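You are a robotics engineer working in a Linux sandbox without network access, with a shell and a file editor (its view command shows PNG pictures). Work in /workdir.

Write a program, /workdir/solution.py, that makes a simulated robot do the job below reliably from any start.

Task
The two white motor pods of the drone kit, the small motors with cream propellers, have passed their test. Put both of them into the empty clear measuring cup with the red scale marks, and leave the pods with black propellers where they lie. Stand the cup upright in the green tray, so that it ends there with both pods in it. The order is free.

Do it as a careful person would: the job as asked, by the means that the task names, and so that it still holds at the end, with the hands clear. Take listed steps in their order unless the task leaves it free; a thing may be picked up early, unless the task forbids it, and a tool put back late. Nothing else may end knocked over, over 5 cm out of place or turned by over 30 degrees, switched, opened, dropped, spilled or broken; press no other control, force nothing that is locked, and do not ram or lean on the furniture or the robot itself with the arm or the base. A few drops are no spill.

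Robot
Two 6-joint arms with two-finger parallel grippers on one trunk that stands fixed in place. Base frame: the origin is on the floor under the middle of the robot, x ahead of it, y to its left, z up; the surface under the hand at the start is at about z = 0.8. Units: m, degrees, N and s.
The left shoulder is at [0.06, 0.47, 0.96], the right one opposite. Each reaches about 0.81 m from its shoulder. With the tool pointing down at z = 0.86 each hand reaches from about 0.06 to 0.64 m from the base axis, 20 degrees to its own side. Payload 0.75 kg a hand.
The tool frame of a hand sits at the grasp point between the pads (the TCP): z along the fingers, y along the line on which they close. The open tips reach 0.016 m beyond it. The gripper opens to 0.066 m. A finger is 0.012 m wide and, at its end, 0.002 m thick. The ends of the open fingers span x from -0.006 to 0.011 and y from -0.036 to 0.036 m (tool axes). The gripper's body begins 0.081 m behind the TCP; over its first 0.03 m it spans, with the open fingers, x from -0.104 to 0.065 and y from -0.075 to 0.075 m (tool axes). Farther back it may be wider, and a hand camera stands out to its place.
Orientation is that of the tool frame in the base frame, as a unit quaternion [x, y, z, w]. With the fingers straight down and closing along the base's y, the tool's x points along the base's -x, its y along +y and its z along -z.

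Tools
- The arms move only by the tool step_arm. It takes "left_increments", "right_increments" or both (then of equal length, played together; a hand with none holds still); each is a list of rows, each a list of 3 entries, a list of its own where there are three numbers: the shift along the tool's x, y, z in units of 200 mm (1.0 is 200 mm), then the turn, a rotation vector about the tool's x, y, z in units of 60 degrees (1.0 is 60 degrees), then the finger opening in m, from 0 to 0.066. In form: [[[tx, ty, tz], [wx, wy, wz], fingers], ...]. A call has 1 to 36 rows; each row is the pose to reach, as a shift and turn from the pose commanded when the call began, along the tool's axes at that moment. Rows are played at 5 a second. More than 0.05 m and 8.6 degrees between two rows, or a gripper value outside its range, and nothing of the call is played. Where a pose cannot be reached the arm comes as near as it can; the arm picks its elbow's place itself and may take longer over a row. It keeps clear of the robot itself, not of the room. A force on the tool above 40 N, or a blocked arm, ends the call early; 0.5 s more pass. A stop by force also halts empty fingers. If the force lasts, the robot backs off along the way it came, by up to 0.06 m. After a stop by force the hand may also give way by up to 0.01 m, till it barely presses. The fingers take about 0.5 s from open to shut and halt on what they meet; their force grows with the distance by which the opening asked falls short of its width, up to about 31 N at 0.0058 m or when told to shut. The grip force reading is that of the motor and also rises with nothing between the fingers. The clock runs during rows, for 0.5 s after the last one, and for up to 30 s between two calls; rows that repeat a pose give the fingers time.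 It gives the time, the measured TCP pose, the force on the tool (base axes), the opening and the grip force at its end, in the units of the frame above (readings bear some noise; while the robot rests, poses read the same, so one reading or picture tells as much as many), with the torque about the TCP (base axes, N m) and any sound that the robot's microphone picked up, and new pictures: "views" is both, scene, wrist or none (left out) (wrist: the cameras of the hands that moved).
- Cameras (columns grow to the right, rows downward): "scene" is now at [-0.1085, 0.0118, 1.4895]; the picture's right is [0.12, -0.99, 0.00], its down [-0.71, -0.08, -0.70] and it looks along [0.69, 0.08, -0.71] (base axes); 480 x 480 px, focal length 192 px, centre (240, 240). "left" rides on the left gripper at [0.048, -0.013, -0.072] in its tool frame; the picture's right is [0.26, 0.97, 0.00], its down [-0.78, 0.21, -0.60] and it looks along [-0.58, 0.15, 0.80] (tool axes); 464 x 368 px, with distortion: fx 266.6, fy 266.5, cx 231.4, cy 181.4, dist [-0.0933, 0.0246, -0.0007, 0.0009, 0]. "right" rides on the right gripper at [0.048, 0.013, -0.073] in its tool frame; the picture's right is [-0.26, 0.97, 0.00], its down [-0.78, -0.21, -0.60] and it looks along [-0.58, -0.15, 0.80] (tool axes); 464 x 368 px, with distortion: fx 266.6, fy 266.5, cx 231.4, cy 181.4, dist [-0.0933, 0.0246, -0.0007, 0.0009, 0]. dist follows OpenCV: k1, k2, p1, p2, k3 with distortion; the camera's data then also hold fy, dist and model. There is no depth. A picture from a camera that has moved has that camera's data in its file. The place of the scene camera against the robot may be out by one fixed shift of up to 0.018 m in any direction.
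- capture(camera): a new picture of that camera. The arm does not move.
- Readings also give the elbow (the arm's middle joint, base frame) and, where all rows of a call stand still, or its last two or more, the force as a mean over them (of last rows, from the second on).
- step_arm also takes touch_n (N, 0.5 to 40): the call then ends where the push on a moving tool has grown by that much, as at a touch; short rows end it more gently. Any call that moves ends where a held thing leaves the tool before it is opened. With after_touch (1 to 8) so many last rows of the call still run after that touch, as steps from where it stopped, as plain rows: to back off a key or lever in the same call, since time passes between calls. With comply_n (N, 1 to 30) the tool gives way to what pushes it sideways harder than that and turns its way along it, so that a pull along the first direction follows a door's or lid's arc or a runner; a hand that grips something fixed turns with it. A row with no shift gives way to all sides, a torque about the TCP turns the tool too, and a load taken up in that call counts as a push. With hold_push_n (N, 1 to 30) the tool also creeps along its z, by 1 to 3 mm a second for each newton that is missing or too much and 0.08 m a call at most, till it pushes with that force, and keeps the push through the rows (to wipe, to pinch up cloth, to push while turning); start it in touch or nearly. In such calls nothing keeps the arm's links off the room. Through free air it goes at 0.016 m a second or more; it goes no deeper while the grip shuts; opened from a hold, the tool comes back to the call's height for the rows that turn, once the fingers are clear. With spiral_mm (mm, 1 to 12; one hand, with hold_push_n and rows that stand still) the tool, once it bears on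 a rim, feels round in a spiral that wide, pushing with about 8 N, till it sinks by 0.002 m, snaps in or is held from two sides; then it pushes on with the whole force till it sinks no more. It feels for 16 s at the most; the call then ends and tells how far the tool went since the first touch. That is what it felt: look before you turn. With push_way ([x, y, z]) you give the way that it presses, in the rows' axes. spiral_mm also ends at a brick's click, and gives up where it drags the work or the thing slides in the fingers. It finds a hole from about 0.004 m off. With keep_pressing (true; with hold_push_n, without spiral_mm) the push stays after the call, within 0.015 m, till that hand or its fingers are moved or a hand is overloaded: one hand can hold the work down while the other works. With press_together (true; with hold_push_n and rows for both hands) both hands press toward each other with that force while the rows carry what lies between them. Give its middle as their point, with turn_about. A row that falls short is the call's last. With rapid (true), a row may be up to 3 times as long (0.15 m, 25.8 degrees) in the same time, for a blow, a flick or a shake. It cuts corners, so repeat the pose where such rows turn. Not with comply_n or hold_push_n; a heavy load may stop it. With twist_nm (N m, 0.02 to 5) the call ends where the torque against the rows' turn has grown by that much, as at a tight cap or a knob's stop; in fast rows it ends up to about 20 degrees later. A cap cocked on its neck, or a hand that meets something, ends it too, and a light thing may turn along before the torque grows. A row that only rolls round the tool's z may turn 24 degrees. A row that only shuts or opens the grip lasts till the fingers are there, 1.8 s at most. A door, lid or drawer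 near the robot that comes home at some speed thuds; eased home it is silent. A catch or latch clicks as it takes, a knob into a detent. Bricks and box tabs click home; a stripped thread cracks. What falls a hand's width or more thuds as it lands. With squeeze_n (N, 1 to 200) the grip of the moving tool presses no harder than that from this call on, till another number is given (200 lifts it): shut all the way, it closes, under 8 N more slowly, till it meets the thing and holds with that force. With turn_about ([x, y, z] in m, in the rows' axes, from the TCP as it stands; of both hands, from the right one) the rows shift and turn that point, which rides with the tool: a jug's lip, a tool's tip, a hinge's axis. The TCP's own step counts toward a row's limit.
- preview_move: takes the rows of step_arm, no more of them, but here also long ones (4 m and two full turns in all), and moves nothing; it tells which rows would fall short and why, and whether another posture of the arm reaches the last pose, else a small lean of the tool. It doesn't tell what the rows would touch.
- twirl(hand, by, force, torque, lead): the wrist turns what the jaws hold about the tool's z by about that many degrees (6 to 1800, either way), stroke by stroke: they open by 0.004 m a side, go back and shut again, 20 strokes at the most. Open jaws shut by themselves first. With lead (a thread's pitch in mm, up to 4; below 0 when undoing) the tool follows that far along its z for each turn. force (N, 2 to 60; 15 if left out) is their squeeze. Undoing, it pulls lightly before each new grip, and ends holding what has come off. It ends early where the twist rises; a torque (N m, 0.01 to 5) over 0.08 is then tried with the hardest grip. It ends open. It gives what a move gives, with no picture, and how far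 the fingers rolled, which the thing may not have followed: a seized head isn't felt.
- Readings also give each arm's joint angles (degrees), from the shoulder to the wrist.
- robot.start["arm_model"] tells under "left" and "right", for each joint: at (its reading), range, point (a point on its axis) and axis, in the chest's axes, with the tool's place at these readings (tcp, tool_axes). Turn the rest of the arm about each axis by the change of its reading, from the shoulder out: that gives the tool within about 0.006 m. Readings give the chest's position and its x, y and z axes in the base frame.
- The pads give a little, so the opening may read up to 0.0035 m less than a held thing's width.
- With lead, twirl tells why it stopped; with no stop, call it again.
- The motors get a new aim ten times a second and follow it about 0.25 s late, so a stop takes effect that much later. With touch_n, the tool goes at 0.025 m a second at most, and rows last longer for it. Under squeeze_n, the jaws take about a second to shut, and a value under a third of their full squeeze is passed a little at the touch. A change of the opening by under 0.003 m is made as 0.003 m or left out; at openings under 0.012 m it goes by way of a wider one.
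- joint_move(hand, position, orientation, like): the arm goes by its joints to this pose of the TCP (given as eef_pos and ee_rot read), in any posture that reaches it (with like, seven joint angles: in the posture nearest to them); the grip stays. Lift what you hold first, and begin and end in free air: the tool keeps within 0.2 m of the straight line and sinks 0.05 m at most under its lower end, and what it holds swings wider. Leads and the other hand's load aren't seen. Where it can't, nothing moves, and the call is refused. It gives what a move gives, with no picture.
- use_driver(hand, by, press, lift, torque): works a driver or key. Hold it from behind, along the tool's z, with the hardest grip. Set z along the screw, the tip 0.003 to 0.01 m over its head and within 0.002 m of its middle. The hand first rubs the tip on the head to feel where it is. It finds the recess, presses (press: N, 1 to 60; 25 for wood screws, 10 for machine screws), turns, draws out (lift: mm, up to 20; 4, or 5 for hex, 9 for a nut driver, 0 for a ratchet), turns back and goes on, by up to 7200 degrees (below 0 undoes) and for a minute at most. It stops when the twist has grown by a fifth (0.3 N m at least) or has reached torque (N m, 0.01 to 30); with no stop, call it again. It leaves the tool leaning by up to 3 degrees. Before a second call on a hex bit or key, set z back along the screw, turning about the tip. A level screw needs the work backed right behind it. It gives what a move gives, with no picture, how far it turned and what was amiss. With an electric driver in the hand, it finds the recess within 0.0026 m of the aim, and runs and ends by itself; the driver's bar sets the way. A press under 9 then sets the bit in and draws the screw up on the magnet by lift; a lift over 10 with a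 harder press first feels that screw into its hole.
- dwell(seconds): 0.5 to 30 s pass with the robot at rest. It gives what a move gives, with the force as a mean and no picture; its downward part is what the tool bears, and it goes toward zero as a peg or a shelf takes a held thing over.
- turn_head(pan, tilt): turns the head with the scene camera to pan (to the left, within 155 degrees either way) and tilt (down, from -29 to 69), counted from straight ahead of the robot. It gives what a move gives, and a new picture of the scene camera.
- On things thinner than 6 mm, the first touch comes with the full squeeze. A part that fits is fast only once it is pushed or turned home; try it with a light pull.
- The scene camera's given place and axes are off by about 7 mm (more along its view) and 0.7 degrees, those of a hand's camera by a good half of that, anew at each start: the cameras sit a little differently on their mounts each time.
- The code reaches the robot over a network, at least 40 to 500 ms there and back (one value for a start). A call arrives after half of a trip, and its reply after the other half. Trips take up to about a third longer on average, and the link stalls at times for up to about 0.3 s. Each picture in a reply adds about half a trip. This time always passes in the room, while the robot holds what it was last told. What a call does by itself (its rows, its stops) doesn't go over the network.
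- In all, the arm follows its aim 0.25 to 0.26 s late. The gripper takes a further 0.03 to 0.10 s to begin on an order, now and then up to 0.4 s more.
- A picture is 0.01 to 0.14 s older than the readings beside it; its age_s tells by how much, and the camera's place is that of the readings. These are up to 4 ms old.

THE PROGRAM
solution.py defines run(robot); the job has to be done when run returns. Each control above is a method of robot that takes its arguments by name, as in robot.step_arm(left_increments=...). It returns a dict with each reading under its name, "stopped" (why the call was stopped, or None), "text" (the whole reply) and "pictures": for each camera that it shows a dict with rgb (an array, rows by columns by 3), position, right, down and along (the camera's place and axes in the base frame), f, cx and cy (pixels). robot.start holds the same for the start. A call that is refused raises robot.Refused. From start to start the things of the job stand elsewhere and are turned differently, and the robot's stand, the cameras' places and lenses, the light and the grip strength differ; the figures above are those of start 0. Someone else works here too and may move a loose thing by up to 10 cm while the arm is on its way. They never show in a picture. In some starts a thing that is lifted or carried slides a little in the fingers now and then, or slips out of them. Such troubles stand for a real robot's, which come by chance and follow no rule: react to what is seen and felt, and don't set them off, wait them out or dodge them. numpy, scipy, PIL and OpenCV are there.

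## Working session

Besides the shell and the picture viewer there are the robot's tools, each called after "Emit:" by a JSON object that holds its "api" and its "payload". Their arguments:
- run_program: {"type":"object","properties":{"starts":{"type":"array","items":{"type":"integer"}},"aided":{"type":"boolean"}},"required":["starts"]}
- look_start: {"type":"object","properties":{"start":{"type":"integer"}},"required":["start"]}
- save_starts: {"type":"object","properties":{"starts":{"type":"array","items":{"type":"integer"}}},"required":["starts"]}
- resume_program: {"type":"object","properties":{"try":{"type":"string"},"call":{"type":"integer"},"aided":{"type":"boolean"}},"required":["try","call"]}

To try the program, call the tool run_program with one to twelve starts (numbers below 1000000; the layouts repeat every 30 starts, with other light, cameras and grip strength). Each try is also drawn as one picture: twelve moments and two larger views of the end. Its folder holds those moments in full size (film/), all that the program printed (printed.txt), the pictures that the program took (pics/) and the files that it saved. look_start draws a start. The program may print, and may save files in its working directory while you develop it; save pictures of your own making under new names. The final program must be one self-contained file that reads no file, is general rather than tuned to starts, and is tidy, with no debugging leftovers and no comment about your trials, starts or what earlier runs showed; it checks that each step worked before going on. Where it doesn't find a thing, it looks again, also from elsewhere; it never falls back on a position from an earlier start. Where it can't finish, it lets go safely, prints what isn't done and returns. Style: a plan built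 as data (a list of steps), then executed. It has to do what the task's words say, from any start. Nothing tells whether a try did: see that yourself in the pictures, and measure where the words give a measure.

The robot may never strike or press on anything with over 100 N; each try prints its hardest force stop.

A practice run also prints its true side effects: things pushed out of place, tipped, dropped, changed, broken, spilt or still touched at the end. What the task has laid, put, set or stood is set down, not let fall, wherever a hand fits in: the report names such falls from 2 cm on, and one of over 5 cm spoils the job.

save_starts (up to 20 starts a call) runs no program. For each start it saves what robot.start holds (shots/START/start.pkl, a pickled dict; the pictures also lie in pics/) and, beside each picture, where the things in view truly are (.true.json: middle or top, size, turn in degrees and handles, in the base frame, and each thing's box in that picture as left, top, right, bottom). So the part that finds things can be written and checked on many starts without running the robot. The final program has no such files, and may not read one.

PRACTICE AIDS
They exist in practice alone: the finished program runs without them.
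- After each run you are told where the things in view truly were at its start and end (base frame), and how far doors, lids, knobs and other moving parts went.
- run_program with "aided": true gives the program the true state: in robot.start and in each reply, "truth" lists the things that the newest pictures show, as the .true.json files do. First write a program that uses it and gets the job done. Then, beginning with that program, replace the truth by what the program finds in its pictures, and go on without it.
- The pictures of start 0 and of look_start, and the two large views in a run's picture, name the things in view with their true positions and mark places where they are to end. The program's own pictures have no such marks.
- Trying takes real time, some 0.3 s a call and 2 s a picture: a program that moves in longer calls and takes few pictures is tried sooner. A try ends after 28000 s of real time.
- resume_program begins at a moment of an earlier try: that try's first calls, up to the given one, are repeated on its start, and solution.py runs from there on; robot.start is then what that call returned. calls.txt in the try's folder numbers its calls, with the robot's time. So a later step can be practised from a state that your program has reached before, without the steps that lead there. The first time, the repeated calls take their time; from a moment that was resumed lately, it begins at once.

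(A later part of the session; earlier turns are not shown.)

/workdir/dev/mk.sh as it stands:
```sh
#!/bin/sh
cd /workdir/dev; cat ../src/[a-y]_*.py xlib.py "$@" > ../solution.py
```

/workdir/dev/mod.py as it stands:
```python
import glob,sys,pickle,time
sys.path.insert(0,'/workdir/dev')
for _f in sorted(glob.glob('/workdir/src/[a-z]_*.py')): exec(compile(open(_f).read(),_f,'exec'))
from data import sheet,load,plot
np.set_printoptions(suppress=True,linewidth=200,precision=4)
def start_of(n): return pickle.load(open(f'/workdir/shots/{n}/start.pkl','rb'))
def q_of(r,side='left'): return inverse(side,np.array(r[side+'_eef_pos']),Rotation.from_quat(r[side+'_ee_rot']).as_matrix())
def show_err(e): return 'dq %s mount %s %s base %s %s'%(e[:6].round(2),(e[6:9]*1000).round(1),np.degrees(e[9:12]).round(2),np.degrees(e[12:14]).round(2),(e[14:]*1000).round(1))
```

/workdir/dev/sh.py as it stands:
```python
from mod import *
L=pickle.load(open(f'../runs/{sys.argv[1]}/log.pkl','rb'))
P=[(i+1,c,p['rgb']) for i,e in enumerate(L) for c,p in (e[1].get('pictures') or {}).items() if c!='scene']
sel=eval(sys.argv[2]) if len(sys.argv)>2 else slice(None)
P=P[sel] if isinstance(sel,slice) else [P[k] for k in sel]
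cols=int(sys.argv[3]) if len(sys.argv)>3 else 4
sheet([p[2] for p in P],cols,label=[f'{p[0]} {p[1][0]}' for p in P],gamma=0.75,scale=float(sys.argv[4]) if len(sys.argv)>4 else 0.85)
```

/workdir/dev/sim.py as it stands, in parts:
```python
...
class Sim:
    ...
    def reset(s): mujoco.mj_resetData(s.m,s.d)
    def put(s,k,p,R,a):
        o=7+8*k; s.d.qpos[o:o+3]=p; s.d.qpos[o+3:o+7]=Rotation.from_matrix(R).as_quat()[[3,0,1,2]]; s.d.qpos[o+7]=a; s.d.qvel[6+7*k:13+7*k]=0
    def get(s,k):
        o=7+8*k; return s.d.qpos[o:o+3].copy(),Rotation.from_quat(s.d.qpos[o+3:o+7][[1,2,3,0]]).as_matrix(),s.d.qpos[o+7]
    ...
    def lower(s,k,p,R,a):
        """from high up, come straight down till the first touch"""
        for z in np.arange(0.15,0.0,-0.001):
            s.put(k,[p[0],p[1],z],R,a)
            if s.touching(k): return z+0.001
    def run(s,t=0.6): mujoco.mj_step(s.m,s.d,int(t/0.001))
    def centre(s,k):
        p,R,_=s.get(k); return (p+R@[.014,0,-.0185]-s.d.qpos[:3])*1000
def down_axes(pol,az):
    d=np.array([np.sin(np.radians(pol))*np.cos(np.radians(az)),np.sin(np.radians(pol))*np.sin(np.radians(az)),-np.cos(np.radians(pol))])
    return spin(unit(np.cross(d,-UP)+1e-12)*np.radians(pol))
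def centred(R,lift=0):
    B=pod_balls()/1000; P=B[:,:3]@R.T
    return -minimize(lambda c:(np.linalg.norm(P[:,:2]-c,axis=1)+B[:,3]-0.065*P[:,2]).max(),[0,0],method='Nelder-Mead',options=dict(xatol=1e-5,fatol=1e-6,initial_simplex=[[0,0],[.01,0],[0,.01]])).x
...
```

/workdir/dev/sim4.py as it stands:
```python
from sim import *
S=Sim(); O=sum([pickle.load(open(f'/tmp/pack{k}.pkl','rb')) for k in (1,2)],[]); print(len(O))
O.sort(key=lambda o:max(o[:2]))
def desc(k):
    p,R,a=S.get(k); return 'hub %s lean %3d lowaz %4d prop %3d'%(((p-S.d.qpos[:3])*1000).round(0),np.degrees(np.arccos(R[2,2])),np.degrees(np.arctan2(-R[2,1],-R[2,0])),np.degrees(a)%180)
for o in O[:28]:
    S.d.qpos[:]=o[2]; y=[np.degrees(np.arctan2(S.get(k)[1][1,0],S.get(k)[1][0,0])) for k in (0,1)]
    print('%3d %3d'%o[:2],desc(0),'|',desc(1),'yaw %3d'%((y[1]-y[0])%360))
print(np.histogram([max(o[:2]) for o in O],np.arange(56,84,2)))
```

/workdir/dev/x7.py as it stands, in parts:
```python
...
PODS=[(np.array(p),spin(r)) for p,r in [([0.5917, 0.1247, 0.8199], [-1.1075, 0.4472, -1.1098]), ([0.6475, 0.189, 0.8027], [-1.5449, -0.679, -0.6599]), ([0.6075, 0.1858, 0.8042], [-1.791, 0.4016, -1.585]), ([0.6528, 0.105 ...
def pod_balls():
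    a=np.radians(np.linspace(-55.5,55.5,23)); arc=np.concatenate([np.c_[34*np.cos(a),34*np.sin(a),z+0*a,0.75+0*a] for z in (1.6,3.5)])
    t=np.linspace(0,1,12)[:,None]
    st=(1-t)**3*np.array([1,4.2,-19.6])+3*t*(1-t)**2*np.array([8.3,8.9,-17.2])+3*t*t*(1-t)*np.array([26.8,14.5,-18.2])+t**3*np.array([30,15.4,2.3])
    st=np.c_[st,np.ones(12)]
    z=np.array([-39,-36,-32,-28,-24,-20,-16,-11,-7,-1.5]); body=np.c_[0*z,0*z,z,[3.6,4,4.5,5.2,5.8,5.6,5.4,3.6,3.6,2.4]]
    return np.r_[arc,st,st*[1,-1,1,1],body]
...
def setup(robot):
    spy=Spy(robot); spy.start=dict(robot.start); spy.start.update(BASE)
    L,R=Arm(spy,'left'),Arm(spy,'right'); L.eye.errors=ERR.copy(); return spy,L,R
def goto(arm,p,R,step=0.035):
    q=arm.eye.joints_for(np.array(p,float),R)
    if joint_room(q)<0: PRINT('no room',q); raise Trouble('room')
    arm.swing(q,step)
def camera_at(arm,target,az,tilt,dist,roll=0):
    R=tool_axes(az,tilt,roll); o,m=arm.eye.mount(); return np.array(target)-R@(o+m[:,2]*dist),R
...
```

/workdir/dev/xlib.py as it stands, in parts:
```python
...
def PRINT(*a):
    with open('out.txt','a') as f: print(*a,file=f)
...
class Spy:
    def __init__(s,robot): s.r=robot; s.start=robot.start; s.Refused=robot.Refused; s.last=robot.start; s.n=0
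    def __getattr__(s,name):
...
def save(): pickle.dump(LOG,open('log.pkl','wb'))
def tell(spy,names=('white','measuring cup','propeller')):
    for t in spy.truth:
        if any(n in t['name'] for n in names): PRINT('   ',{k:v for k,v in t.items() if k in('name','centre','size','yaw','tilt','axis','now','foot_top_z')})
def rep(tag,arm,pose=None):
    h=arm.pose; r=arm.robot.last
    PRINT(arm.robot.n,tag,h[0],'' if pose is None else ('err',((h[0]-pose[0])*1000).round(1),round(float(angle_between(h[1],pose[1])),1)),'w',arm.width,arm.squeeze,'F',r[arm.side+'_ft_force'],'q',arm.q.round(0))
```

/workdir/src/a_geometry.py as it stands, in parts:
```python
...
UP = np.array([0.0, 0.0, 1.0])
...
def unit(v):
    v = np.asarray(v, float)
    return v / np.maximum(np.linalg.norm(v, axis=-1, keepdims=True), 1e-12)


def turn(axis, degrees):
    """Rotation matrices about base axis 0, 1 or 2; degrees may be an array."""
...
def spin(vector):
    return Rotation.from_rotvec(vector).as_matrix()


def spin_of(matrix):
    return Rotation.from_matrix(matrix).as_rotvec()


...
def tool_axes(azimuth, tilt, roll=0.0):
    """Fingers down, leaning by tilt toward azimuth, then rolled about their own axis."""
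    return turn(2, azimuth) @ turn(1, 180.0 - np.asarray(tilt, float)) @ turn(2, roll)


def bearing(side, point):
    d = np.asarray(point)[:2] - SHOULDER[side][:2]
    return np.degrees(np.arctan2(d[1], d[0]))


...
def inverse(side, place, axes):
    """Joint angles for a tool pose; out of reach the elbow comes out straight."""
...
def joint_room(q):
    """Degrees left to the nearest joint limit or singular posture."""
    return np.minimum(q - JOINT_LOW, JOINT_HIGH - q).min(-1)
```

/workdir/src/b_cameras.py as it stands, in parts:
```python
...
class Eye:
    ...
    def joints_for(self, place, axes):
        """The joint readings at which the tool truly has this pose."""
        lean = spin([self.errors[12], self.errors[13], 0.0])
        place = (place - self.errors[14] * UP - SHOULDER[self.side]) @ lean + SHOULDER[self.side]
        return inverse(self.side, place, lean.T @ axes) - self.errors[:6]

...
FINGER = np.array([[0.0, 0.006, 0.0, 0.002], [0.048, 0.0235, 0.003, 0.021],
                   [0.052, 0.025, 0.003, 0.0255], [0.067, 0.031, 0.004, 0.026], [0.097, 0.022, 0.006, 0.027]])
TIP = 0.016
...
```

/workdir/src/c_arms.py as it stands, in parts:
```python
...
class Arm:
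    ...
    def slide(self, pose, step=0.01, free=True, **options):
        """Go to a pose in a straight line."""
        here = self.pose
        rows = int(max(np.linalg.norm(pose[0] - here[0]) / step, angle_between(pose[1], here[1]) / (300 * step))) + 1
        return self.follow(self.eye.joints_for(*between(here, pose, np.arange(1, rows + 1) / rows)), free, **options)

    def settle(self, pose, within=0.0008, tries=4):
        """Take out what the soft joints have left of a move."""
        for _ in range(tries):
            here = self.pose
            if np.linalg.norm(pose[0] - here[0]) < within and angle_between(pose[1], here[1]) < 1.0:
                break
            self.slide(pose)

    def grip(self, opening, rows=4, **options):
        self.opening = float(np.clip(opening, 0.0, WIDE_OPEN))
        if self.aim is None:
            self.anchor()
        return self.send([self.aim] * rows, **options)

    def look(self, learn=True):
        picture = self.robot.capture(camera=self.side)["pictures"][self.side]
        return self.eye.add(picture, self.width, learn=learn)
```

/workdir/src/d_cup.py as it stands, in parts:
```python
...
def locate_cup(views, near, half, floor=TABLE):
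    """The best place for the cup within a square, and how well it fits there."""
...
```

```bash
cd /workdir/dev; cat >> sim4.py <<'E'
print('second not clip-down'); n=0
for o in O:
    S.d.qpos[:]=o[2]; y=[np.degrees(np.arctan2(S.get(k)[1][1,0],S.get(k)[1][0,0])) for k in (0,1)]
    if S.get(1)[1][2,2]<0.5 and n<14: n+=1; print('%3d %3d'%o[:2],desc(0),'|',desc(1),'yaw %3d'%((y[1]-y[0])%360))
print('single states'); C={}
for o in O:
    S.d.qpos[:]=o[3]; p,R,a=S.get(0); k=(int(round(np.degrees(np.arccos(R[2,2]))/15)*15),int(round(abs(np.degrees(np.arctan2(-R[2,1],-R[2,0])))/30)*30))
    C.setdefault(k,[]).append((S.centre(0)[2],max(o[:2])))
for k in sorted(C):
    if len(C[k])>8: print(k,len(C[k]),np.percentile(np.array(C[k]),[10,50,90],axis=0).T.round(0).tolist())
E
python sim4.py | tail -n +31
```

```text
second not clip-down
 65  65 hub [-20.  11.  52.] lean  88 lowaz  179 prop   3 | hub [ 4. 10. 63.] lean 127 lowaz  -39 prop 131 yaw 290
 62  71 hub [-19.  -6.  52.] lean  78 lowaz -178 prop  14 | hub [17. 16. 74.] lean 104 lowaz   54 prop  42 yaw 219
 61  71 hub [  5. -14.  58.] lean 130 lowaz  -40 prop 125 | hub [22. -1. 76.] lean 102 lowaz  -52 prop 127 yaw  28
 61  71 hub [14.  3. 58.] lean 130 lowaz  -41 prop 126 | hub [ 4. 22. 76.] lean 102 lowaz  -53 prop 126 yaw  28
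 61  71 hub [  6. -19.  52.] lean  78 lowaz -178 prop  19 | hub [ 9.  3. 73.] lean 116 lowaz   35 prop   9 yaw  34
 61  71 hub [ -4. -14.  58.] lean 129 lowaz  -40 prop 126 | hub [ 18. -15.  76.] lean 101 lowaz  -53 prop 119 yaw  29
 61  71 hub [ 5. 13. 58.] lean 131 lowaz   42 prop  53 | hub [23. -0. 76.] lean 102 lowaz   54 prop  53 yaw 330
 61  72 hub [  7. -13.  58.] lean 129 lowaz   41 prop  53 | hub [-1. -9. 69.] lean 118 lowaz  -59 prop 136 yaw 330
 65  72 hub [ -7. -22.  52.] lean  88 lowaz -179 prop 178 | hub [-1. -8. 77.] lean 111 lowaz   33 prop  24 yaw 332
 65  73 hub [  7. -22.  52.] lean  87 lowaz -179 prop 179 | hub [-14.  19.  56.] lean 100 lowaz -168 prop   5 yaw  95
 62  73 hub [13.  4. 58.] lean 131 lowaz  -42 prop 126 | hub [ 6. 21. 81.] lean  94 lowaz  -48 prop   1 yaw   8
 61  73 hub [ 4. 14. 58.] lean 130 lowaz  -41 prop 126 | hub [-12. -22.  60.] lean  86 lowaz -169 prop  26 yaw 109
 61  73 hub [-10.  11.  58.] lean 129 lowaz  -41 prop 126 | hub [-4.  9. 71.] lean 125 lowaz   41 prop   8 yaw 314
 65  73 hub [-23.  -1.  52.] lean  87 lowaz  179 prop 177 | hub [ 11. -19.  56.] lean 105 lowaz  172 prop 178 yaw 243
single states
(0, 0) 177 [[61.0, 61.0, 64.0], [67.0, 70.0, 75.0]]
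(0, 30) 80 [[62.0, 63.0, 64.0], [67.0, 71.0, 76.0]]
(15, 30) 80 [[59.0, 60.0, 61.0], [67.0, 72.0, 76.0]]
(15, 60) 195 [[57.0, 59.0, 60.0], [65.0, 71.0, 77.0]]
(15, 90) 80 [[56.0, 57.0, 58.0], [64.0, 69.0, 78.0]]
(30, 90) 102 [[56.0, 57.0, 57.0], [64.0, 67.0, 77.0]]
(30, 120) 25 [[58.0, 59.0, 60.0], [63.0, 67.0, 76.0]]
(30, 150) 25 [[60.0, 61.0, 67.0], [64.0, 69.0, 77.0]]
(75, 180) 37 [[61.0, 61.0, 62.0], [65.0, 68.0, 77.0]]
(90, 180) 405 [[65.0, 65.0, 66.0], [65.0, 66.0, 77.0]]
(120, 30) 70 [[61.0, 62.0, 62.0], [63.0, 66.0, 74.0]]
(135, 30) 428 [[61.0, 62.0, 62.0], [63.0, 68.0, 77.0]]
(135, 60) 336 [[63.0, 64.0, 66.0], [63.0, 68.0, 78.0]]
(135, 90) 61 [[68.0, 69.0, 70.0], [65.0, 69.0, 74.0]]
```

```bash
cd /workdir/dev; cat >> ../src/c_arms.py <<'E'
E
cat > ../src/c_hand.py <<'E'


def hand_clearance(local, opening):
    """Rough distance from the gripper of points given in the tool frame (below zero: inside)."""
    x, y, back = local[..., 0], np.abs(local[..., 1]) - opening / 2, TIP - local[..., 2]
    half, inner, outer = (np.interp(back, FINGER[:, 0], FINGER[:, n]) for n in (1, 2, 3))
    gaps = np.stack([-back, 0.94 * (np.abs(x) - half), np.maximum(inner - y, 0.92 * (y - outer))])
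    fingers = np.linalg.norm(np.maximum(gaps, 0), axis=0) + np.minimum(gaps.max(0), 0)
    body = np.maximum(np.maximum(0.085 - back, np.abs(local[..., 1]) - 0.075), np.abs(x + 0.02) - 0.085)
    return np.minimum(fingers, body)
E
cat > g1.py <<'E'
from sim import *
exec(open('x7.py').read().split('def pod_balls')[0])
B=pod_balls()/1000
def world(k): p,R=PODS[k]; return B[:,:3]@R.T+p
for k in (0,1):
  p,R=PODS[k]; others=np.concatenate([world(j) for j in range(4) if j!=k]); rad=np.tile(B[:,3],3)
  for shift in ([0,0,0],[.05,-.05,0]):
    for phi in range(70,131,10):
        z=R@[np.cos(np.radians(phi)),np.sin(np.radians(phi)),0]; y=R[:,2]; Rt=np.stack([np.cross(y,z),y,z],1)
        if (Rt[:,0]@UP)>0: Rt=Rt@turn(2,180)
        g=p+R@[.034*np.cos(np.radians(48)),-.034*np.sin(np.radians(48)),.0026]; pt=g+z*(0.005-TIP)
        cl=[(hand_clearance((others-pt)@Rt,o)-rad).min()*1000 for o in (0.014,0.003)]
        own=(hand_clearance((world(k)-pt)@Rt,0.014)-B[:,3]).min()*1000
        print(k,shift,phi,'tilt %.0f az %.0f'%(np.degrees(np.arccos(-z[2])),np.degrees(np.arctan2(z[1],z[0]))),np.round(cl,1),round(own,1),inverse('left',pt+shift,Rt).round(0))
S=Sim(mu=0.4); rng=np.random.default_rng(0)
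for pol,az in ((25,90),(30,110),(15,70)):
  for n in range(6):
    R0=down_axes(pol,az); c=centred(R0); S.reset(); a=np.radians(30*n); z=S.lower(0,c,R0,a); S.put(0,[*c,z],R0,a); S.run(1.0); p,R,b=S.get(0)
    print(pol,az,(c*1000).round(0),round(z*1000),30*n,'->',((p-S.d.qpos[:3])*1000).round(0),'lean',round(np.degrees(np.arccos(R[2,2]))),'low az',round(np.degrees(np.arctan2(-R[2,1],-R[2,0]))),'yaw',round(np.degrees(np.arctan2(R[1,0],R[0,0]))),'prop',round(np.degrees(b)%180),S.centre(0).round(0))
E
python g1.py
```

```text
0 [0, 0, 0] 70 tilt 41 az -25 [33.4 34.8] 5.3 [ 37.  41.  77. -21.  22. -12.]
0 [0, 0, 0] 80 tilt 34 az -14 [33.2 34.7] 5.3 [ 39.  45.  66. -22.  39. -11.]
0 [0, 0, 0] 90 tilt 29 az 2 [32.2 33.7] 4.5 [ 41.  52.  50. -23.  58. -11.]
0 [0, 0, 0] 100 tilt 26 az 23 [31.3 32.8] 3.6 [ 42.  69.  16. -23.  84. -17.]
0 [0, 0, 0] 110 tilt 26 az 46 [30.5 32. ] 3.0 [ 43.  72.  11. -26.  96. 163.]
0 [0, 0, 0] 120 tilt 30 az 66 [29.9 31.4] 2.6 [ 43.  73.  11. -29. 105. 164.]
0 [0, 0, 0] 130 tilt 36 az 81 [29.6 31.1] 2.9 [ 44.  74.  11. -32. 113. 164.]
0 [0.05, -0.05, 0] 70 tilt 41 az -25 [33.4 34.8] 5.3 [ 38.  57.  45. -14.  37. -20.]
0 [0.05, -0.05, 0] 80 tilt 34 az -14 [33.2 34.7] 5.3 [ 40.  73.  11. -16.  65. -21.]
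0 [0.05, -0.05, 0] 90 tilt 29 az 2 [32.2 33.7] 4.5 [ 41.  72.  11. -20.  76. -18.]
0 [0.05, -0.05, 0] 100 tilt 26 az 23 [31.3 32.8] 3.6 [ 42.  72.  11. -23.  86. -17.]
0 [0.05, -0.05, 0] 110 tilt 26 az 46 [30.5 32. ] 3.0 [ 43.  73.  11. -26.  95. 164.]
0 [0.05, -0.05, 0] 120 tilt 30 az 66 [29.9 31.4] 2.6 [ 43.  73.  11. -29. 104. 164.]
0 [0.05, -0.05, 0] 130 tilt 36 az 81 [29.6 31.1] 2.9 [ 44.  74.  11. -32. 113. 164.]
1 [0, 0, 0] 70 tilt 69 az -3 [-7.  -6.8] 5.3 [  34.   46.   89. -122.   35.  144.]
1 [0, 0, 0] 80 tilt 59 az -4 [-2.8 -3.1] 5.3 [  33.   44.   86. -100.   25.  122.]
1 [0, 0, 0] 90 tilt 49 az -5 [2.4 2.4] 4.5 [ 32.  43.  80. -61.  23.  83.]
1 [0, 0, 0] 100 tilt 39 az -7 [7.4 7.4] 3.6 [ 30.  44.  72. -29.  31.  51.]
1 [0, 0, 0] 110 tilt 29 az -9 [11.8 11.9] 3.0 [ 28.  48.  60. -13.  45.  35.]
1 [0, 0, 0] 120 tilt 19 az -14 [15.4 15.9] 2.6 [27. 56. 43. -5. 63. 28.]
1 [0, 0, 0] 130 tilt 10 az -27 [18.5 19.3] 2.9 [25. 71. 11.  0. 88. 24.]
1 [0.05, -0.05, 0] 70 tilt 69 az -3 [-7.  -6.8] 5.3 [  36.   57.   64. -102.   31.  121.]
1 [0.05, -0.05, 0] 80 tilt 59 az -4 [-2.8 -3.1] 5.3 [ 35.  56.  60. -72.  27.  92.]
1 [0.05, -0.05, 0] 90 tilt 49 az -5 [2.4 2.4] 4.5 [ 33.  57.  51. -41.  33.  61.]
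1 [0.05, -0.05, 0] 100 tilt 39 az -7 [7.4 7.4] 3.6 [ 32.  63.  36. -21.  47.  42.]
1 [0.05, -0.05, 0] 110 tilt 29 az -9 [11.8 11.9] 3.0 [ 30.  73.  11. -11.  69.  32.]
1 [0.05, -0.05, 0] 120 tilt 19 az -14 [15.4 15.9] 2.6 [29. 72. 11. -5. 78. 28.]
1 [0.05, -0.05, 0] 130 tilt 10 az -27 [18.5 19.3] 2.9 [27. 72. 11.  0. 87. 26.]
25 90 [-12.  -2.] 84 0 -> [-11.  -2.  79.] lean 18 low az 59 yaw -4 prop 22 [-0. -8. 59.]
25 90 [-12.  -2.] 84 30 -> [-10.  -3.  77.] lean 20 low az 74 yaw 0 prop 50 [ 2. -9. 58.]
25 90 [-12.  -2.] 84 60 -> [-10.  -3.  77.] lean 21 low az 78 yaw 1 prop 54 [  3. -10.  59.]
25 90 [-12.  -2.] 96 90 -> [-10.  -4.  75.] lean 20 low az 75 yaw 9 prop 79 [ 3. -9. 57.]
25 90 [-12.  -2.] 93 120 -> [-13.  -7.  83.] lean 2 low az -5 yaw 36 prop 85 [-2.  1. 64.]
25 90 [-12.  -2.] 88 150 -> [-12.  -2.  80.] lean 16 low az 48 yaw -5 prop 176 [-2. -7. 60.]
30 110 [-12.  -2.] 87 0 -> [-10.  -2.  78.] lean 21 low az 69 yaw -5 prop 33 [ 1. -9. 59.]
30 110 [-12.  -2.] 83 30 -> [-9. -3. 76.] lean 22 low az 81 yaw -3 prop 60 [  3. -10.  58.]
30 110 [-12.  -2.] 79 60 -> [-10.  -3.  73.] lean 25 low az 95 yaw -1 prop 86 [  5. -11.  57.]
30 110 [-12.  -2.] 96 90 -> [-10.  -4.  74.] lean 25 low az 99 yaw 3 prop 86 [  5. -10.  58.]
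30 110 [-12.  -2.] 97 120 -> [-12.  -8.  83.] lean 6 low az 13 yaw 18 prop 103 [-0. -5. 63.]
30 110 [-12.  -2.] 92 150 -> [-13.  -2.  81.] lean 11 low az 33 yaw -3 prop 171 [-2. -5. 60.]
15 70 [-16.  -1.] 93 0 -> [-14.  -1.  80.] lean 11 low az 33 yaw -5 prop 12 [-4. -4. 60.]
15 70 [-16.  -1.] 93 30 -> [-13.  -2.  79.] lean 13 low az 45 yaw -4 prop 35 [-3. -6. 59.]
15 70 [-16.  -1.] 93 60 -> [-11.  -1.  77.] lean 18 low az 67 yaw -11 prop 65 [-1. -8. 57.]
15 70 [-16.  -1.] 93 90 -> [-16.  -4.  83.] lean 2 low az -3 yaw 6 prop 87 [-3. -3. 64.]
15 70 [-16.  -1.] 93 120 -> [-16.  -3.  83.] lean 4 low az 6 yaw 25 prop 99 [-5.  2. 63.]
15 70 [-16.  -1.] 93 150 -> [-14.  -1.  81.] lean 9 low az 23 yaw -5 prop 167 [-3. -3. 61.]
```

```bash
cd /workdir/dev; cat >> x7.py <<'E'
def down_axes(pol,az):
    d=np.array([np.sin(np.radians(pol))*np.cos(np.radians(az)),np.sin(np.radians(pol))*np.sin(np.radians(az)),-np.cos(np.radians(pol))])
    return spin(unit(np.cross(d,-UP)+1e-12)*np.radians(pol))
def pinch(L,pod,phi,theta=48,depth=0.005,squeeze=200):
    p,R=pod; z=R@[np.cos(np.radians(phi)),np.sin(np.radians(phi)),0]; y=R[:,2]; Rt=np.stack([np.cross(y,z),y,z],1)
    if (Rt[:,0]@UP)>0: Rt=Rt@turn(2,180)
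    g=p+R@[.034*np.cos(np.radians(theta)),-.034*np.sin(np.radians(theta)),.0026]; pt=g+z*(depth-TIP)
    L.opening=0.016; spy=L.robot
    goto(L,pt-z*0.03+[0,0,0.07],Rt); L.slide((pt-z*0.025,Rt)); L.settle((pt-z*0.025,Rt)); L.look(False)
    L.slide((pt-z*0.008,Rt),0.005); L.slide((pt,Rt),0.004); L.settle((pt,Rt)); rep('at',L,(pt,Rt)); L.look(False)
    L.grip(0,8,squeeze_n=squeeze); rep('shut',L); L.look(False); tell(spy,('white','propeller','black'))
    h=L.pose; held=(h[1].T@(p-h[0]),h[1].T@R); PRINT('held',held[0].round(5).tolist(),spin_of(held[1]).round(5).tolist())
    L.slide((h[0]+[0,0,0.015],h[1]),0.004); L.slide((h[0]+[-0.03,0,0.1],h[1])); rep('up',L); L.look(False); tell(spy)
    return held
def hang(L,held,cup,yaw,lean,lowaz,hub):
    Y=turn(2,yaw); Rp=Y@down_axes(lean,lowaz); pp=cup+Y@np.array(hub)/1000; Rt=Rp@held[1].T; return pp-Rt@held[0],Rt
def insert(L,held,cup,yaw,lean,lowaz,hub):
    spy=L.robot; pt,Rt=hang(L,held,cup,yaw,lean,lowaz,hub); PRINT('insert',pt,Rt[:,2],L.eye.joints_for(pt,Rt))
    goto(L,pt+[0,0,0.07],Rt,0.02); L.slide((pt+[0,0,0.05],Rt)); L.settle((pt+[0,0,0.05],Rt)); L.look(False); tell(spy)
    for up in (0.025,0.008,0):
        L.slide((pt+[0,0,up],Rt),0.004); rep('low',L,(pt+[0,0,up],Rt))
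    L.look(False); tell(spy)
    L.grip(0.012,5); L.look(False); tell(spy); L.slide((pt-Rt[:,2]*0.025,Rt),0.004); L.look(False); tell(spy)
    L.slide((pt-Rt[:,2]*0.04+[0,0,0.09],Rt))
def inspect(L,cup):
    b=bearing('left',cup); L.opening=0.066
    for roll in (-150,-40,40,150):
        goto(L,*camera_at(L,cup+[0,0,.07],b,25 if abs(roll)>90 else 0,0.17,roll)); L.look(False)
    tell(L.robot)
E
cat > e6.py <<'E'
def run(robot):
    spy,L,R=setup(robot)
    try:
        goto(L,*camera_at(L,[0.353,0.25,0.84],-37,0,0.19)); goto(L,[0.353,0.25,0.92],tool_axes(-37,0)); spy.dwell(seconds=2)
        goto(L,[0.28,0.30,1.0],tool_axes(-37,0)); V=[L.look(False)]; cup,s=locate_cup(V,[0.35,0.25],0.12); PRINT(cup,s)
        goto(L,*camera_at(L,cup+[0,0,.04],-70,0,0.2,0)); V.append(L.look(False)); cup,s=locate_cup(V,cup,0.02); PRINT(cup,s)
        held=pinch(L,PODS[1],102); PRINT('resume here',spy.n,L.aim.tolist())
        yaws=np.arange(0,360,10.); room=[joint_room(L.eye.joints_for(*hang(L,held,cup,y,22,80,[-10.5,-2.5,82]))) for y in yaws]; PRINT(np.round(room))
        b=bearing('left',cup); az=[abs((np.degrees(np.arctan2(*hang(L,held,cup,y,22,80,[0,0,0])[1][1::-1,2]))-b+180)%360-180) for y in yaws]
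        yaw=yaws[np.argmin(az)]; PRINT('yaw',yaw)
        insert(L,held,cup,yaw,22,80,[-10.5,-2.5,82]); inspect(L,cup); PRINT('resume here',spy.n,L.aim.tolist())
    finally: save()
E
./mk.sh x7.py e6.py
```

```text
(no output)
```

Emit:
{"api": "run_program", "payload": {"starts": [7], "aided": true}}

```text
start 7: the program crashed; ended at 42 s after 23 calls; force stops 0; side effects: pod is still touched; picture: runs/011_start7/film.png
truly, at the start (base frame, m): white clockwise motor pod middle [0.654, 0.169, 0.82], turned 2.0 degrees; measuring cup middle [0.353, 0.25, 0.84], turned 4.0 degrees; white clockwise motor pod middle [0.578, 0.102, 0.816], turned -63.0 degrees; green pass tray top [0.356, -0.114, 0.803], turned 18.0 degrees; pass tray middle [0.356, -0.114, 0.811], turned 18.0 degrees; arm card middle [0.497, 0.234, 0.804], turned 177.0 degrees; guide cover middle [0.56, 0.24, 0.803], turned to -0.0 degrees (shut 0.0, open 178.0); build guide middle [0.56, 0.24, 0.802], turned -86.0 degrees; micro plug middle [0.478, 0.106, 0.802], turned -93.0 degrees; parts list middle [0.565, 0.239, 0.8], its own corners [[0.487, 0.287, 0.8], [0.494, 0.18, 0.8], [0.644, 0.19, 0.8], [0.636, 0.298, 0.8]], 100% lying open; zip bag middle [0.508, 0.118, 0.803], its own corners [[0.462, 0.15, 0.804], [0.458, 0.092, 0.805], [0.552, 0.086, 0.802], [0.556, 0.144, 0.805]], 100% lying open; charging lead middle [0.507, 0.12, 0.801]; arm card middle [0.591, 0.231, 0.806], turned 180.0 degrees; arm card middle [0.597, 0.242, 0.804], turned -180.0 degrees; black anticlockwise motor pod middle [0.589, 0.166, 0.821], turned 87.0 degrees; propeller middle [0.586, 0.123, 0.821], turned to 0.0 degrees (shut 0.0, open 360.0)
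truly, at the end (base frame, m): white clockwise motor pod middle [0.624, 0.17, 0.922], turned 0.0 degrees; measuring cup middle [0.353, 0.25, 0.84], turned 4.0 degrees; white clockwise motor pod middle [0.578, 0.102, 0.816], turned -63.0 degrees; green pass tray top [0.356, -0.114, 0.803], turned 18.0 degrees; propeller middle [0.614, 0.186, 0.906], turned to -0.3 degrees (shut 0.0, open 360.0); propeller middle [0.586, 0.123, 0.821], turned to 0.0 degrees (shut 0.0, open 360.0); arm card middle [0.591, 0.231, 0.806], turned 180.0 degrees; arm card middle [0.597, 0.242, 0.804], turned -180.0 degrees; guide cover middle [0.56, 0.24, 0.803], turned to -0.0 degrees (shut 0.0, open 178.0); parts list middle [0.565, 0.239, 0.8], its own corners [[0.487, 0.287, 0.8], [0.494, 0.18, 0.8], [0.644, 0.19, 0.8], [0.636, 0.298, 0.8]], 100% lying open; build guide middle [0.56, 0.24, 0.802], turned -86.0 degrees; black anticlockwise motor pod middle [0.642, 0.124, 0.818], turned 178.0 degrees; propeller middle [0.649, 0.106, 0.805], turned to 0.0 degrees (shut 0.0, open 360.0); arm card middle [0.497, 0.234, 0.804], turned 178.0 degrees; zip bag middle [0.508, 0.118, 0.803], its own corners [[0.462, 0.15, 0.804], [0.458, 0.092, 0.805], [0.552, 0.086, 0.802], [0.556, 0.144, 0.805]], 100% lying open; drone canopy middle [0.618, 0.061, 0.809], turned -90.0 degrees
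truly, parts that move: guide cover turns from 0 (shut) to 178 (open) degrees: -0 at the start, -0 to -0 on the way, -0 at the end; propeller turns from 0 (shut) to 360 (open) degrees: 0 at the start, 0 to 1.3 on the way, 0 at the end; propeller turns from 0 (shut) to 360 (open) degrees: 0 at the start, 0 to 0 on the way, 0 at the end; propeller turns from 0 (shut) to 360 (open) degrees: 0 at the start, 0 to 0 on the way, 0 at the end; propeller turns from 0 (shut) to 360 (open) degrees: 1.3 at the start, 1.3 to 1.3 on the way, 1.3 at the end; propeller turns from 0 (shut) to 360 (open) degrees: 0 at the start, 0 to 0 on the way, 0 at the end; propeller turns from 0 (shut) to 360 (open) degrees: -0.3 at the start, -0.3 to -0.3 on the way, -0.3 at the end; propeller turns from 0 (shut) to 360 (open) degrees: -0.3 at the start, -0.3 to -0.3 on the way, -0.3 at the end
Traceback (most recent call last):
  File "solution.py", line 617, in run
    insert(L,held,cup,yaw,22,80,[-10.5,-2.5,82]); inspect(L,cup); PRINT('resume here',spy.n,L.aim.tolist())
    ~~~~~~^^^^^^^^^^^^^^^^^^^^^^^^^^^^^^^^^^^^^^
  File "solution.py", line 596, in insert
    goto(L,pt+[0,0,0.07],Rt,0.02); L.slide((pt+[0,0,0.05],Rt)); L.settle((pt+[0,0,0.05],Rt)); L.look(False); tell(spy)
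    ~~~~^^^^^^^^^^^^^^^^^^^^^^^^^
  File "solution.py", line 564, in goto
    if joint_room(q)<0: PRINT('no room',q); raise Trouble('room')
                                            ^^^^^^^^^^^^^^^^^^^^^
<run_path>.Trouble: room
```

```bash
cd /workdir/dev; cut -c1-170 ../runs/011_start7/out.txt; python sh.py 011_start7 'slice(2,None)' 2 1.5
```

```text
[0.3569 0.2512 0.8   ] 0.5623788038889567
[0.3572 0.2513 0.8   ] 0.6290515899658203
17 at [0.6372 0.1952 0.8457] ('err', array([0.1, 0.2, 0.7]), 0.3) w 0.0158 0.0 F [-18.6, 9.7, 2.7] q [ 30.  45.  69. -24.  35.  50.]
19 shut [0.6382 0.1959 0.8462]  w 0.0025 29.2 F [-8.5, 4.4, 3.4] q [ 30.  45.  69. -25.  35.  51.]
    {'name': 'white clockwise motor pod', 'centre': [0.654, 0.169, 0.821], 'size': [0.041, 0.048, 0.046], 'yaw': -1.0, 'tilt': 95, 'foot_top_z': [0.791, 0.851]}
    {'name': 'white clockwise motor pod', 'centre': [0.578, 0.102, 0.816], 'size': [0.041, 0.059, 0.046], 'yaw': -63.0, 'tilt': 64, 'foot_top_z': [0.776, 0.856]}
    {'name': 'propeller', 'centre': [0.644, 0.186, 0.805], 'axis': [0.03, 1.0, -0.08], 'now': -0.3}
    {'name': 'propeller', 'centre': [0.601, 0.184, 0.806], 'axis': [0.95, 0.32, -0.02], 'now': 1.3}
    {'name': 'black anticlockwise motor pod', 'centre': [0.589, 0.166, 0.821], 'size': [0.043, 0.042, 0.046], 'yaw': 87.0, 'tilt': 91, 'foot_top_z': [0.797, 0.844]}
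    {'name': 'black anticlockwise motor pod', 'centre': [0.642, 0.124, 0.818], 'size': [0.041, 0.058, 0.046], 'yaw': 178.0, 'tilt': 95, 'foot_top_z': [0.78, 0.855]}
    {'name': 'propeller', 'centre': [0.586, 0.123, 0.821], 'axis': [0.77, 0.47, 0.43], 'now': 0.0}
    {'name': 'propeller', 'centre': [0.649, 0.106, 0.805], 'axis': [-0.11, -0.99, -0.08], 'now': 0.0}
held [0.01869, -0.00353, 0.04083] [-0.21723, 2.11089, 2.11267]
22 up [0.6086 0.1963 0.9467]  w 0.0025 29.1 F [18.7, -10.2, -2.2] q [ 31.  32.  72. -22.  44.  48.]
    {'name': 'white clockwise motor pod', 'centre': [0.624, 0.17, 0.922], 'size': [0.041, 0.048, 0.046], 'yaw': 0.0, 'tilt': 95, 'foot_top_z': [0.891, 0.952]}
    {'name': 'measuring cup', 'centre': [0.353, 0.25, 0.84], 'size': [0.06, 0.058, 0.08], 'yaw': 4.0, 'tilt': 0, 'foot_top_z': [0.8, 0.88]}
    {'name': 'white clockwise motor pod', 'centre': [0.578, 0.102, 0.816], 'size': [0.041, 0.059, 0.046], 'yaw': -63.0, 'tilt': 64, 'foot_top_z': [0.776, 0.856]}
    {'name': 'propeller', 'centre': [0.614, 0.186, 0.906], 'axis': [0.02, 1.0, -0.09], 'now': -0.3}
    {'name': 'propeller', 'centre': [0.586, 0.123, 0.821], 'axis': [0.77, 0.47, 0.43], 'now': 0.0}
    {'name': 'propeller', 'centre': [0.649, 0.106, 0.805], 'axis': [-0.11, -0.99, -0.08], 'now': 0.0}
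resume here 23 [31.438270926216667, 29.575396922069338, 72.0397445857373, -21.536386227282456, 44.74255751329366, 47.109241387106344]
[ -9. -16. -21. -25. -27. -25. -21. -15.  -9.  -2.   5.  12.  19.  26.  33.  40.  42.  33.  25.  18.  12.  -5. -26.   1.  14.  20.  28.  36.  45.  39.  33.  26.  19.  12.
yaw 220.0
insert [0.3218 0.2674 0.8968] [ 0.7527 -0.5596 -0.3468] [  39.1983    2.5689  163.6362 -176.4188   57.8615   83.8118]
no room [  39.4007  -21.4362  160.0313 -173.7654   30.3306   80.5641]
```

View /tmp/a.png

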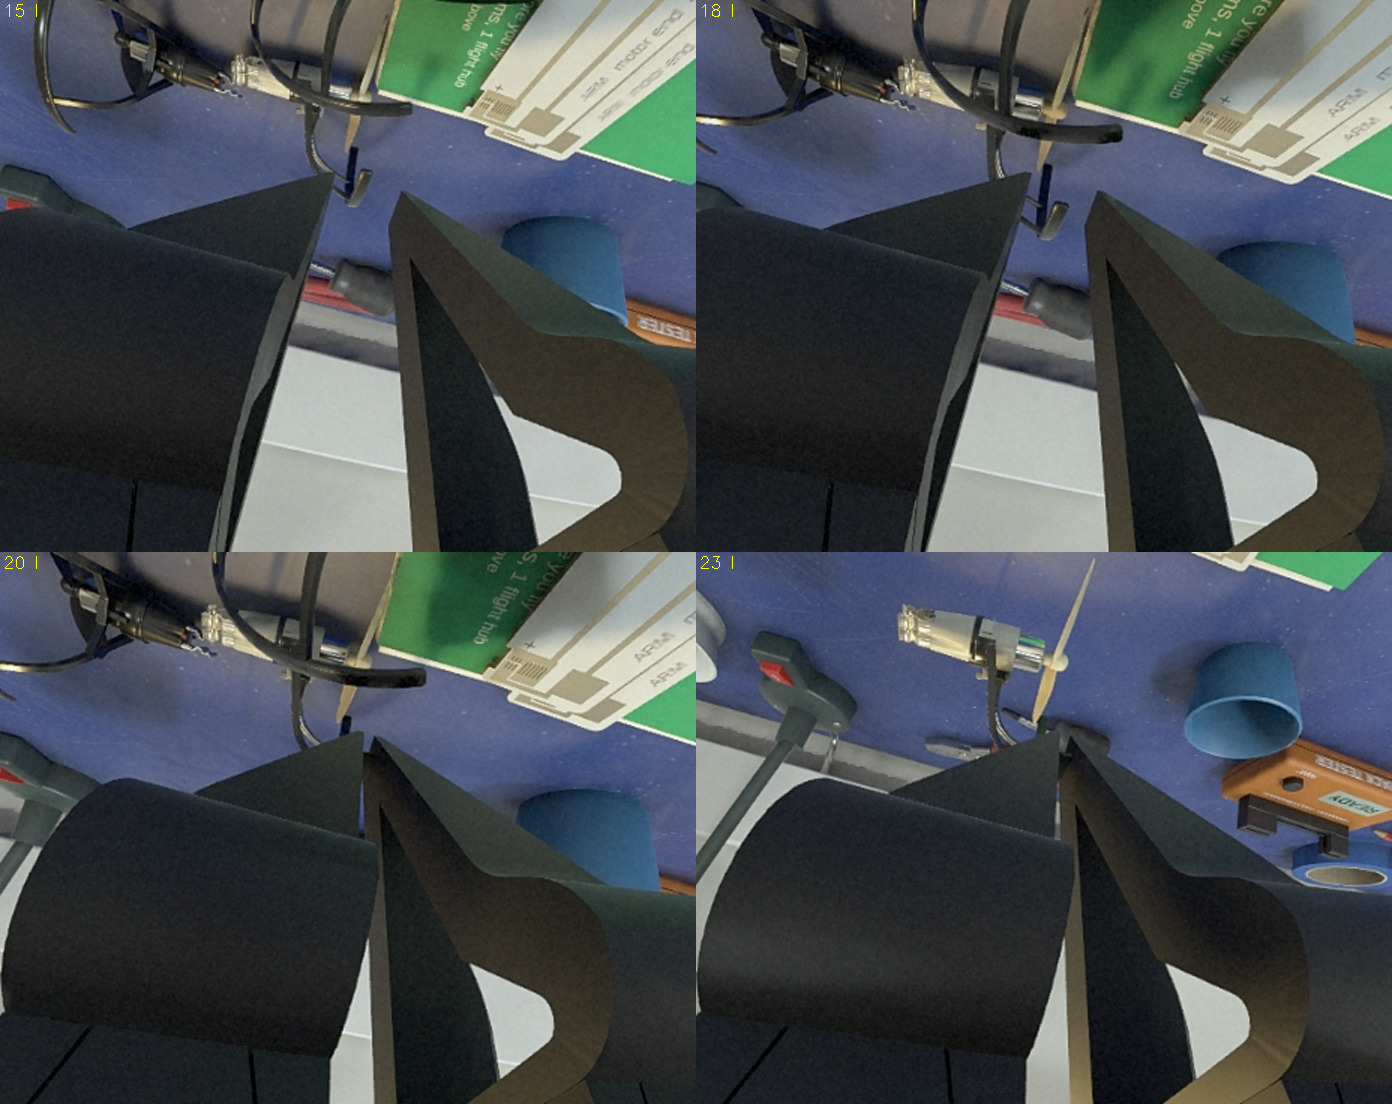

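```bash
cd /workdir/dev; cat > e7.py <<'E'
def run(robot):
    spy,L,R=setup(robot)
    try:
        L.aim=np.array([31.438270926216667, 29.575396922069338, 72.0397445857373, -21.536386227282456, 44.74255751329366, 47.109241387106344]); L.opening=0.0
        held=(np.array([0.01869, -0.00353, 0.04083]),spin([-0.21723, 2.11089, 2.11267])); cup=np.array([0.3572,0.2513,0.8])
        for y in range(100,360,20): PRINT(y,L.eye.joints_for(*hang(L,held,cup,y,22,80,[-10.5,-2.5,82])).round(0))
        insert(L,held,cup,160,22,80,[-10.5,-2.5,82]); inspect(L,cup); PRINT('resume here',spy.n,L.aim.tolist())
    finally: save()
E
./mk.sh x7.py e7.py; sed -i "s/s.last=robot.start; s.n=0/s.last=robot.start; s.n=0; s.truth=robot.start.get('truth',[])/" xlib.py; ./mk.sh x7.py e7.py; tail -3 ../runs/011_start7/calls.txt | cut -c1-200
```

```text
21 38.1 s step_arm
22 41.5 s step_arm
23 41.8 s capture
```

Emit:
{"api": "resume_program", "payload": {"try": "011_start7", "call": 22, "aided": true}}

```text
start 7: the program ran to its end; ended at 95 s after 24 calls; force stops 0; side effects: none; picture: runs/012_start7/film.png
truly, at the start (base frame, m): white clockwise motor pod middle [0.654, 0.169, 0.82], turned 2.0 degrees; measuring cup middle [0.353, 0.25, 0.84], turned 4.0 degrees; white clockwise motor pod middle [0.578, 0.102, 0.816], turned -63.0 degrees; green pass tray top [0.356, -0.114, 0.803], turned 18.0 degrees; pass tray middle [0.356, -0.114, 0.811], turned 18.0 degrees; arm card middle [0.497, 0.234, 0.804], turned 177.0 degrees; guide cover middle [0.56, 0.24, 0.803], turned to -0.0 degrees (shut 0.0, open 178.0); build guide middle [0.56, 0.24, 0.802], turned -86.0 degrees; micro plug middle [0.478, 0.106, 0.802], turned -93.0 degrees; parts list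 middle [0.565, 0.239, 0.8], its own corners [[0.487, 0.287, 0.8], [0.494, 0.18, 0.8], [0.644, 0.19, 0.8], [0.636, 0.298, 0.8]], 100% lying open; zip bag middle [0.508, 0.118, 0.803], its own corners [[0.462, 0.15, 0.804], [0.458, 0.092, 0.805], [0.552, 0.086, 0.802], [0.556, 0.144, 0.805]], 100% lying open; charging lead middle [0.507, 0.12, 0.801]; arm card middle [0.591, 0.231, 0.806], turned 180.0 degrees; arm card middle [0.597, 0.242, 0.804], turned -180.0 degrees; black anticlockwise motor pod middle [0.589, 0.166, 0.821], turned 87.0 degrees; propeller middle [0.586, 0.123, 0.821], turned to 0.0 degrees (shut 0.0, open 360.0)
truly, at the end (base frame, m): white clockwise motor pod middle [0.347, 0.253, 0.862], turned -174.0 degrees; measuring cup middle [0.352, 0.25, 0.84], turned 4.0 degrees; white clockwise motor pod middle [0.578, 0.102, 0.816], turned -63.0 degrees; green pass tray top [0.356, -0.114, 0.803], turned 18.0 degrees; propeller middle [0.362, 0.243, 0.88], turned to -0.6 degrees (shut 0.0, open 360.0); arm card middle [0.497, 0.234, 0.804], turned 178.0 degrees; guide cover middle [0.56, 0.24, 0.803], turned to -0.0 degrees (shut 0.0, open 178.0); build guide middle [0.56, 0.24, 0.802], turned -86.0 degrees; micro plug middle [0.478, 0.106, 0.802], turned -93.0 degrees; zip bag middle [0.508, 0.118, 0.803], its own corners [[0.462, 0.15, 0.804], [0.458, 0.092, 0.805], [0.552, 0.086, 0.802], [0.556, 0.144, 0.805]], 100% lying open; charging lead middle [0.507, 0.12, 0.801]; USB plug middle [0.518, 0.124, 0.803], turned -124.0 degrees; arm card middle [0.591, 0.231, 0.806], turned 180.0 degrees; arm card middle [0.597, 0.242, 0.804], turned -180.0 degrees; pass tray middle [0.356, -0.114, 0.811], turned 18.0 degrees; propeller middle [0.586, 0.123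, 0.821], turned to 0.0 degrees (shut 0.0, open 360.0)
truly, parts that move: guide cover turns from 0 (shut) to 178 (open) degrees: -0 at the start, -0 to -0 on the way, -0 at the end; propeller turns from 0 (shut) to 360 (open) degrees: 0 at the start, -0.6 to 1.3 on the way, -0.6 at the end; propeller turns from 0 (shut) to 360 (open) degrees: 1.3 at the start, 1.3 to 1.3 on the way, 1.3 at the end; propeller turns from 0 (shut) to 360 (open) degrees: 0 at the start, 0 to 0 on the way, 0 at the end; propeller turns from 0 (shut) to 360 (open) degrees: 0 at the start, 0 to 0 on the way, 0 at the end; propeller turns from 0 (shut) to 360 (open) degrees: 0 at the start, 0 to 0 on the way, 0 at the end; propeller turns from 0 (shut) to 360 (open) degrees: -0.3 at the start, -0.3 to -0.3 on the way, -0.3 at the end; propeller turns from 0 (shut) to 360 (open) degrees: -0.3 at the start, -0.3 to -0.3 on the way, -0.3 at the end
```

```bash
cd /workdir/dev; grep -v "0.578, 0.102\|0.586, 0.123\|0.601, 0.184" ../runs/012_start7/out.txt | cut -c1-170 ; python sh.py 012_start7 'slice(None)' 3 1.1
```

```text
100 [ 14.  47.  74.  40. 119. 120.]
120 [  7.  38.  93.  49. 105. 122.]
140 [  2.  29. 111.  59.  91. 121.]
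160 [ -1.  20. 128.  73.  78. 117.]
180 [  0.  12. 145.  95.  68. 110.]
200 [ 12.   5. 158. 130.  60.  98.]
220 [  39.    3.  164. -176.   58.   84.]
240 [  64.    6.  156. -126.   61.   70.]
260 [ 73.  13. 142. -93.  68.  59.]
280 [ 74.  22. 125. -73.  79.  51.]
300 [ 70.  31. 107. -59.  91.  47.]
320 [ 64.  40.  89. -50. 105.  46.]
340 [ 58.  48.  71. -41. 119.  47.]
insert [0.3534 0.2901 0.8968] [-0.1083 -0.9317 -0.3468] [ -1.1146  19.7987 128.4015  73.2219  78.3215 117.073 ]
    {'name': 'white clockwise motor pod', 'centre': [0.346, 0.261, 0.915], 'size': [0.041, 0.048, 0.046], 'yaw': -173.0, 'tilt': 21, 'foot_top_z': [0.882, 0.948]}
    {'name': 'measuring cup', 'centre': [0.352, 0.25, 0.84], 'size': [0.06, 0.058, 0.08], 'yaw': 4.0, 'tilt': 0, 'foot_top_z': [0.8, 0.88]}
    {'name': 'propeller', 'centre': [0.359, 0.247, 0.933], 'axis': [-0.2, -0.3, 0.93], 'now': -0.3}
6 low [0.3525 0.2896 0.9213] ('err', array([-1. , -0.5, -0.5]), 0.3) w 0.0025 29.0 F [2.1, 1.0, 5.2] q [ -1.  15. 128.  72.  80. 121.]
7 low [0.3524 0.2897 0.9059] ('err', array([-1. , -0.3,  1.1]), 0.3) w 0.0025 29.2 F [0.8, 0.4, 5.7] q [ -1.  18. 128.  73.  79. 119.]
8 low [0.3536 0.2895 0.897 ] ('err', array([ 0.1, -0.5,  0.2]), 0.5) w 0.0022 29.5 F [-0.9, -0.3, 6.3] q [ -1.  20. 129.  74.  78. 117.]
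    {'name': 'white clockwise motor pod', 'centre': [0.347, 0.257, 0.868], 'size': [0.041, 0.048, 0.046], 'yaw': -173.0, 'tilt': 16, 'foot_top_z': [0.838, 0.898]}
    {'name': 'measuring cup', 'centre': [0.352, 0.249, 0.841], 'size': [0.06, 0.058, 0.08], 'yaw': 4.0, 'tilt': 1, 'foot_top_z': [0.8, 0.882]}
    {'name': 'propeller', 'centre': [0.359, 0.245, 0.888], 'axis': [-0.24, -0.14, 0.96], 'now': -0.3}
    {'name': 'white clockwise motor pod', 'centre': [0.346, 0.255, 0.864], 'size': [0.041, 0.048, 0.046], 'yaw': -174.0, 'tilt': 10, 'foot_top_z': [0.837, 0.891]}
    {'name': 'measuring cup', 'centre': [0.352, 0.25, 0.84], 'size': [0.06, 0.058, 0.08], 'yaw': 4.0, 'tilt': 0, 'foot_top_z': [0.8, 0.88]}
    {'name': 'propeller', 'centre': [0.362, 0.243, 0.88], 'axis': [0.01, -0.18, 0.98], 'now': -0.3}
    {'name': 'white clockwise motor pod', 'centre': [0.347, 0.253, 0.862], 'size': [0.041, 0.048, 0.046], 'yaw': -174.0, 'tilt': 4, 'foot_top_z': [0.837, 0.887]}
    {'name': 'measuring cup', 'centre': [0.352, 0.25, 0.84], 'size': [0.06, 0.058, 0.08], 'yaw': 4.0, 'tilt': 0, 'foot_top_z': [0.8, 0.88]}
    {'name': 'propeller', 'centre': [0.362, 0.243, 0.88], 'axis': [-0.05, -0.05, 1.0], 'now': -0.6}
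    {'name': 'white clockwise motor pod', 'centre': [0.347, 0.253, 0.862], 'size': [0.041, 0.048, 0.046], 'yaw': -174.0, 'tilt': 4, 'foot_top_z': [0.837, 0.887]}
    {'name': 'measuring cup', 'centre': [0.352, 0.25, 0.84], 'size': [0.06, 0.058, 0.08], 'yaw': 4.0, 'tilt': 0, 'foot_top_z': [0.8, 0.88]}
    {'name': 'propeller', 'centre': [0.362, 0.243, 0.88], 'axis': [-0.05, -0.05, 1.0], 'now': -0.6}
resume here 24 [29.449869530882104, -7.369630550154227, 122.6940677739281, 4.853142809851001, 39.79311958359776, -156.28556136997338]
```

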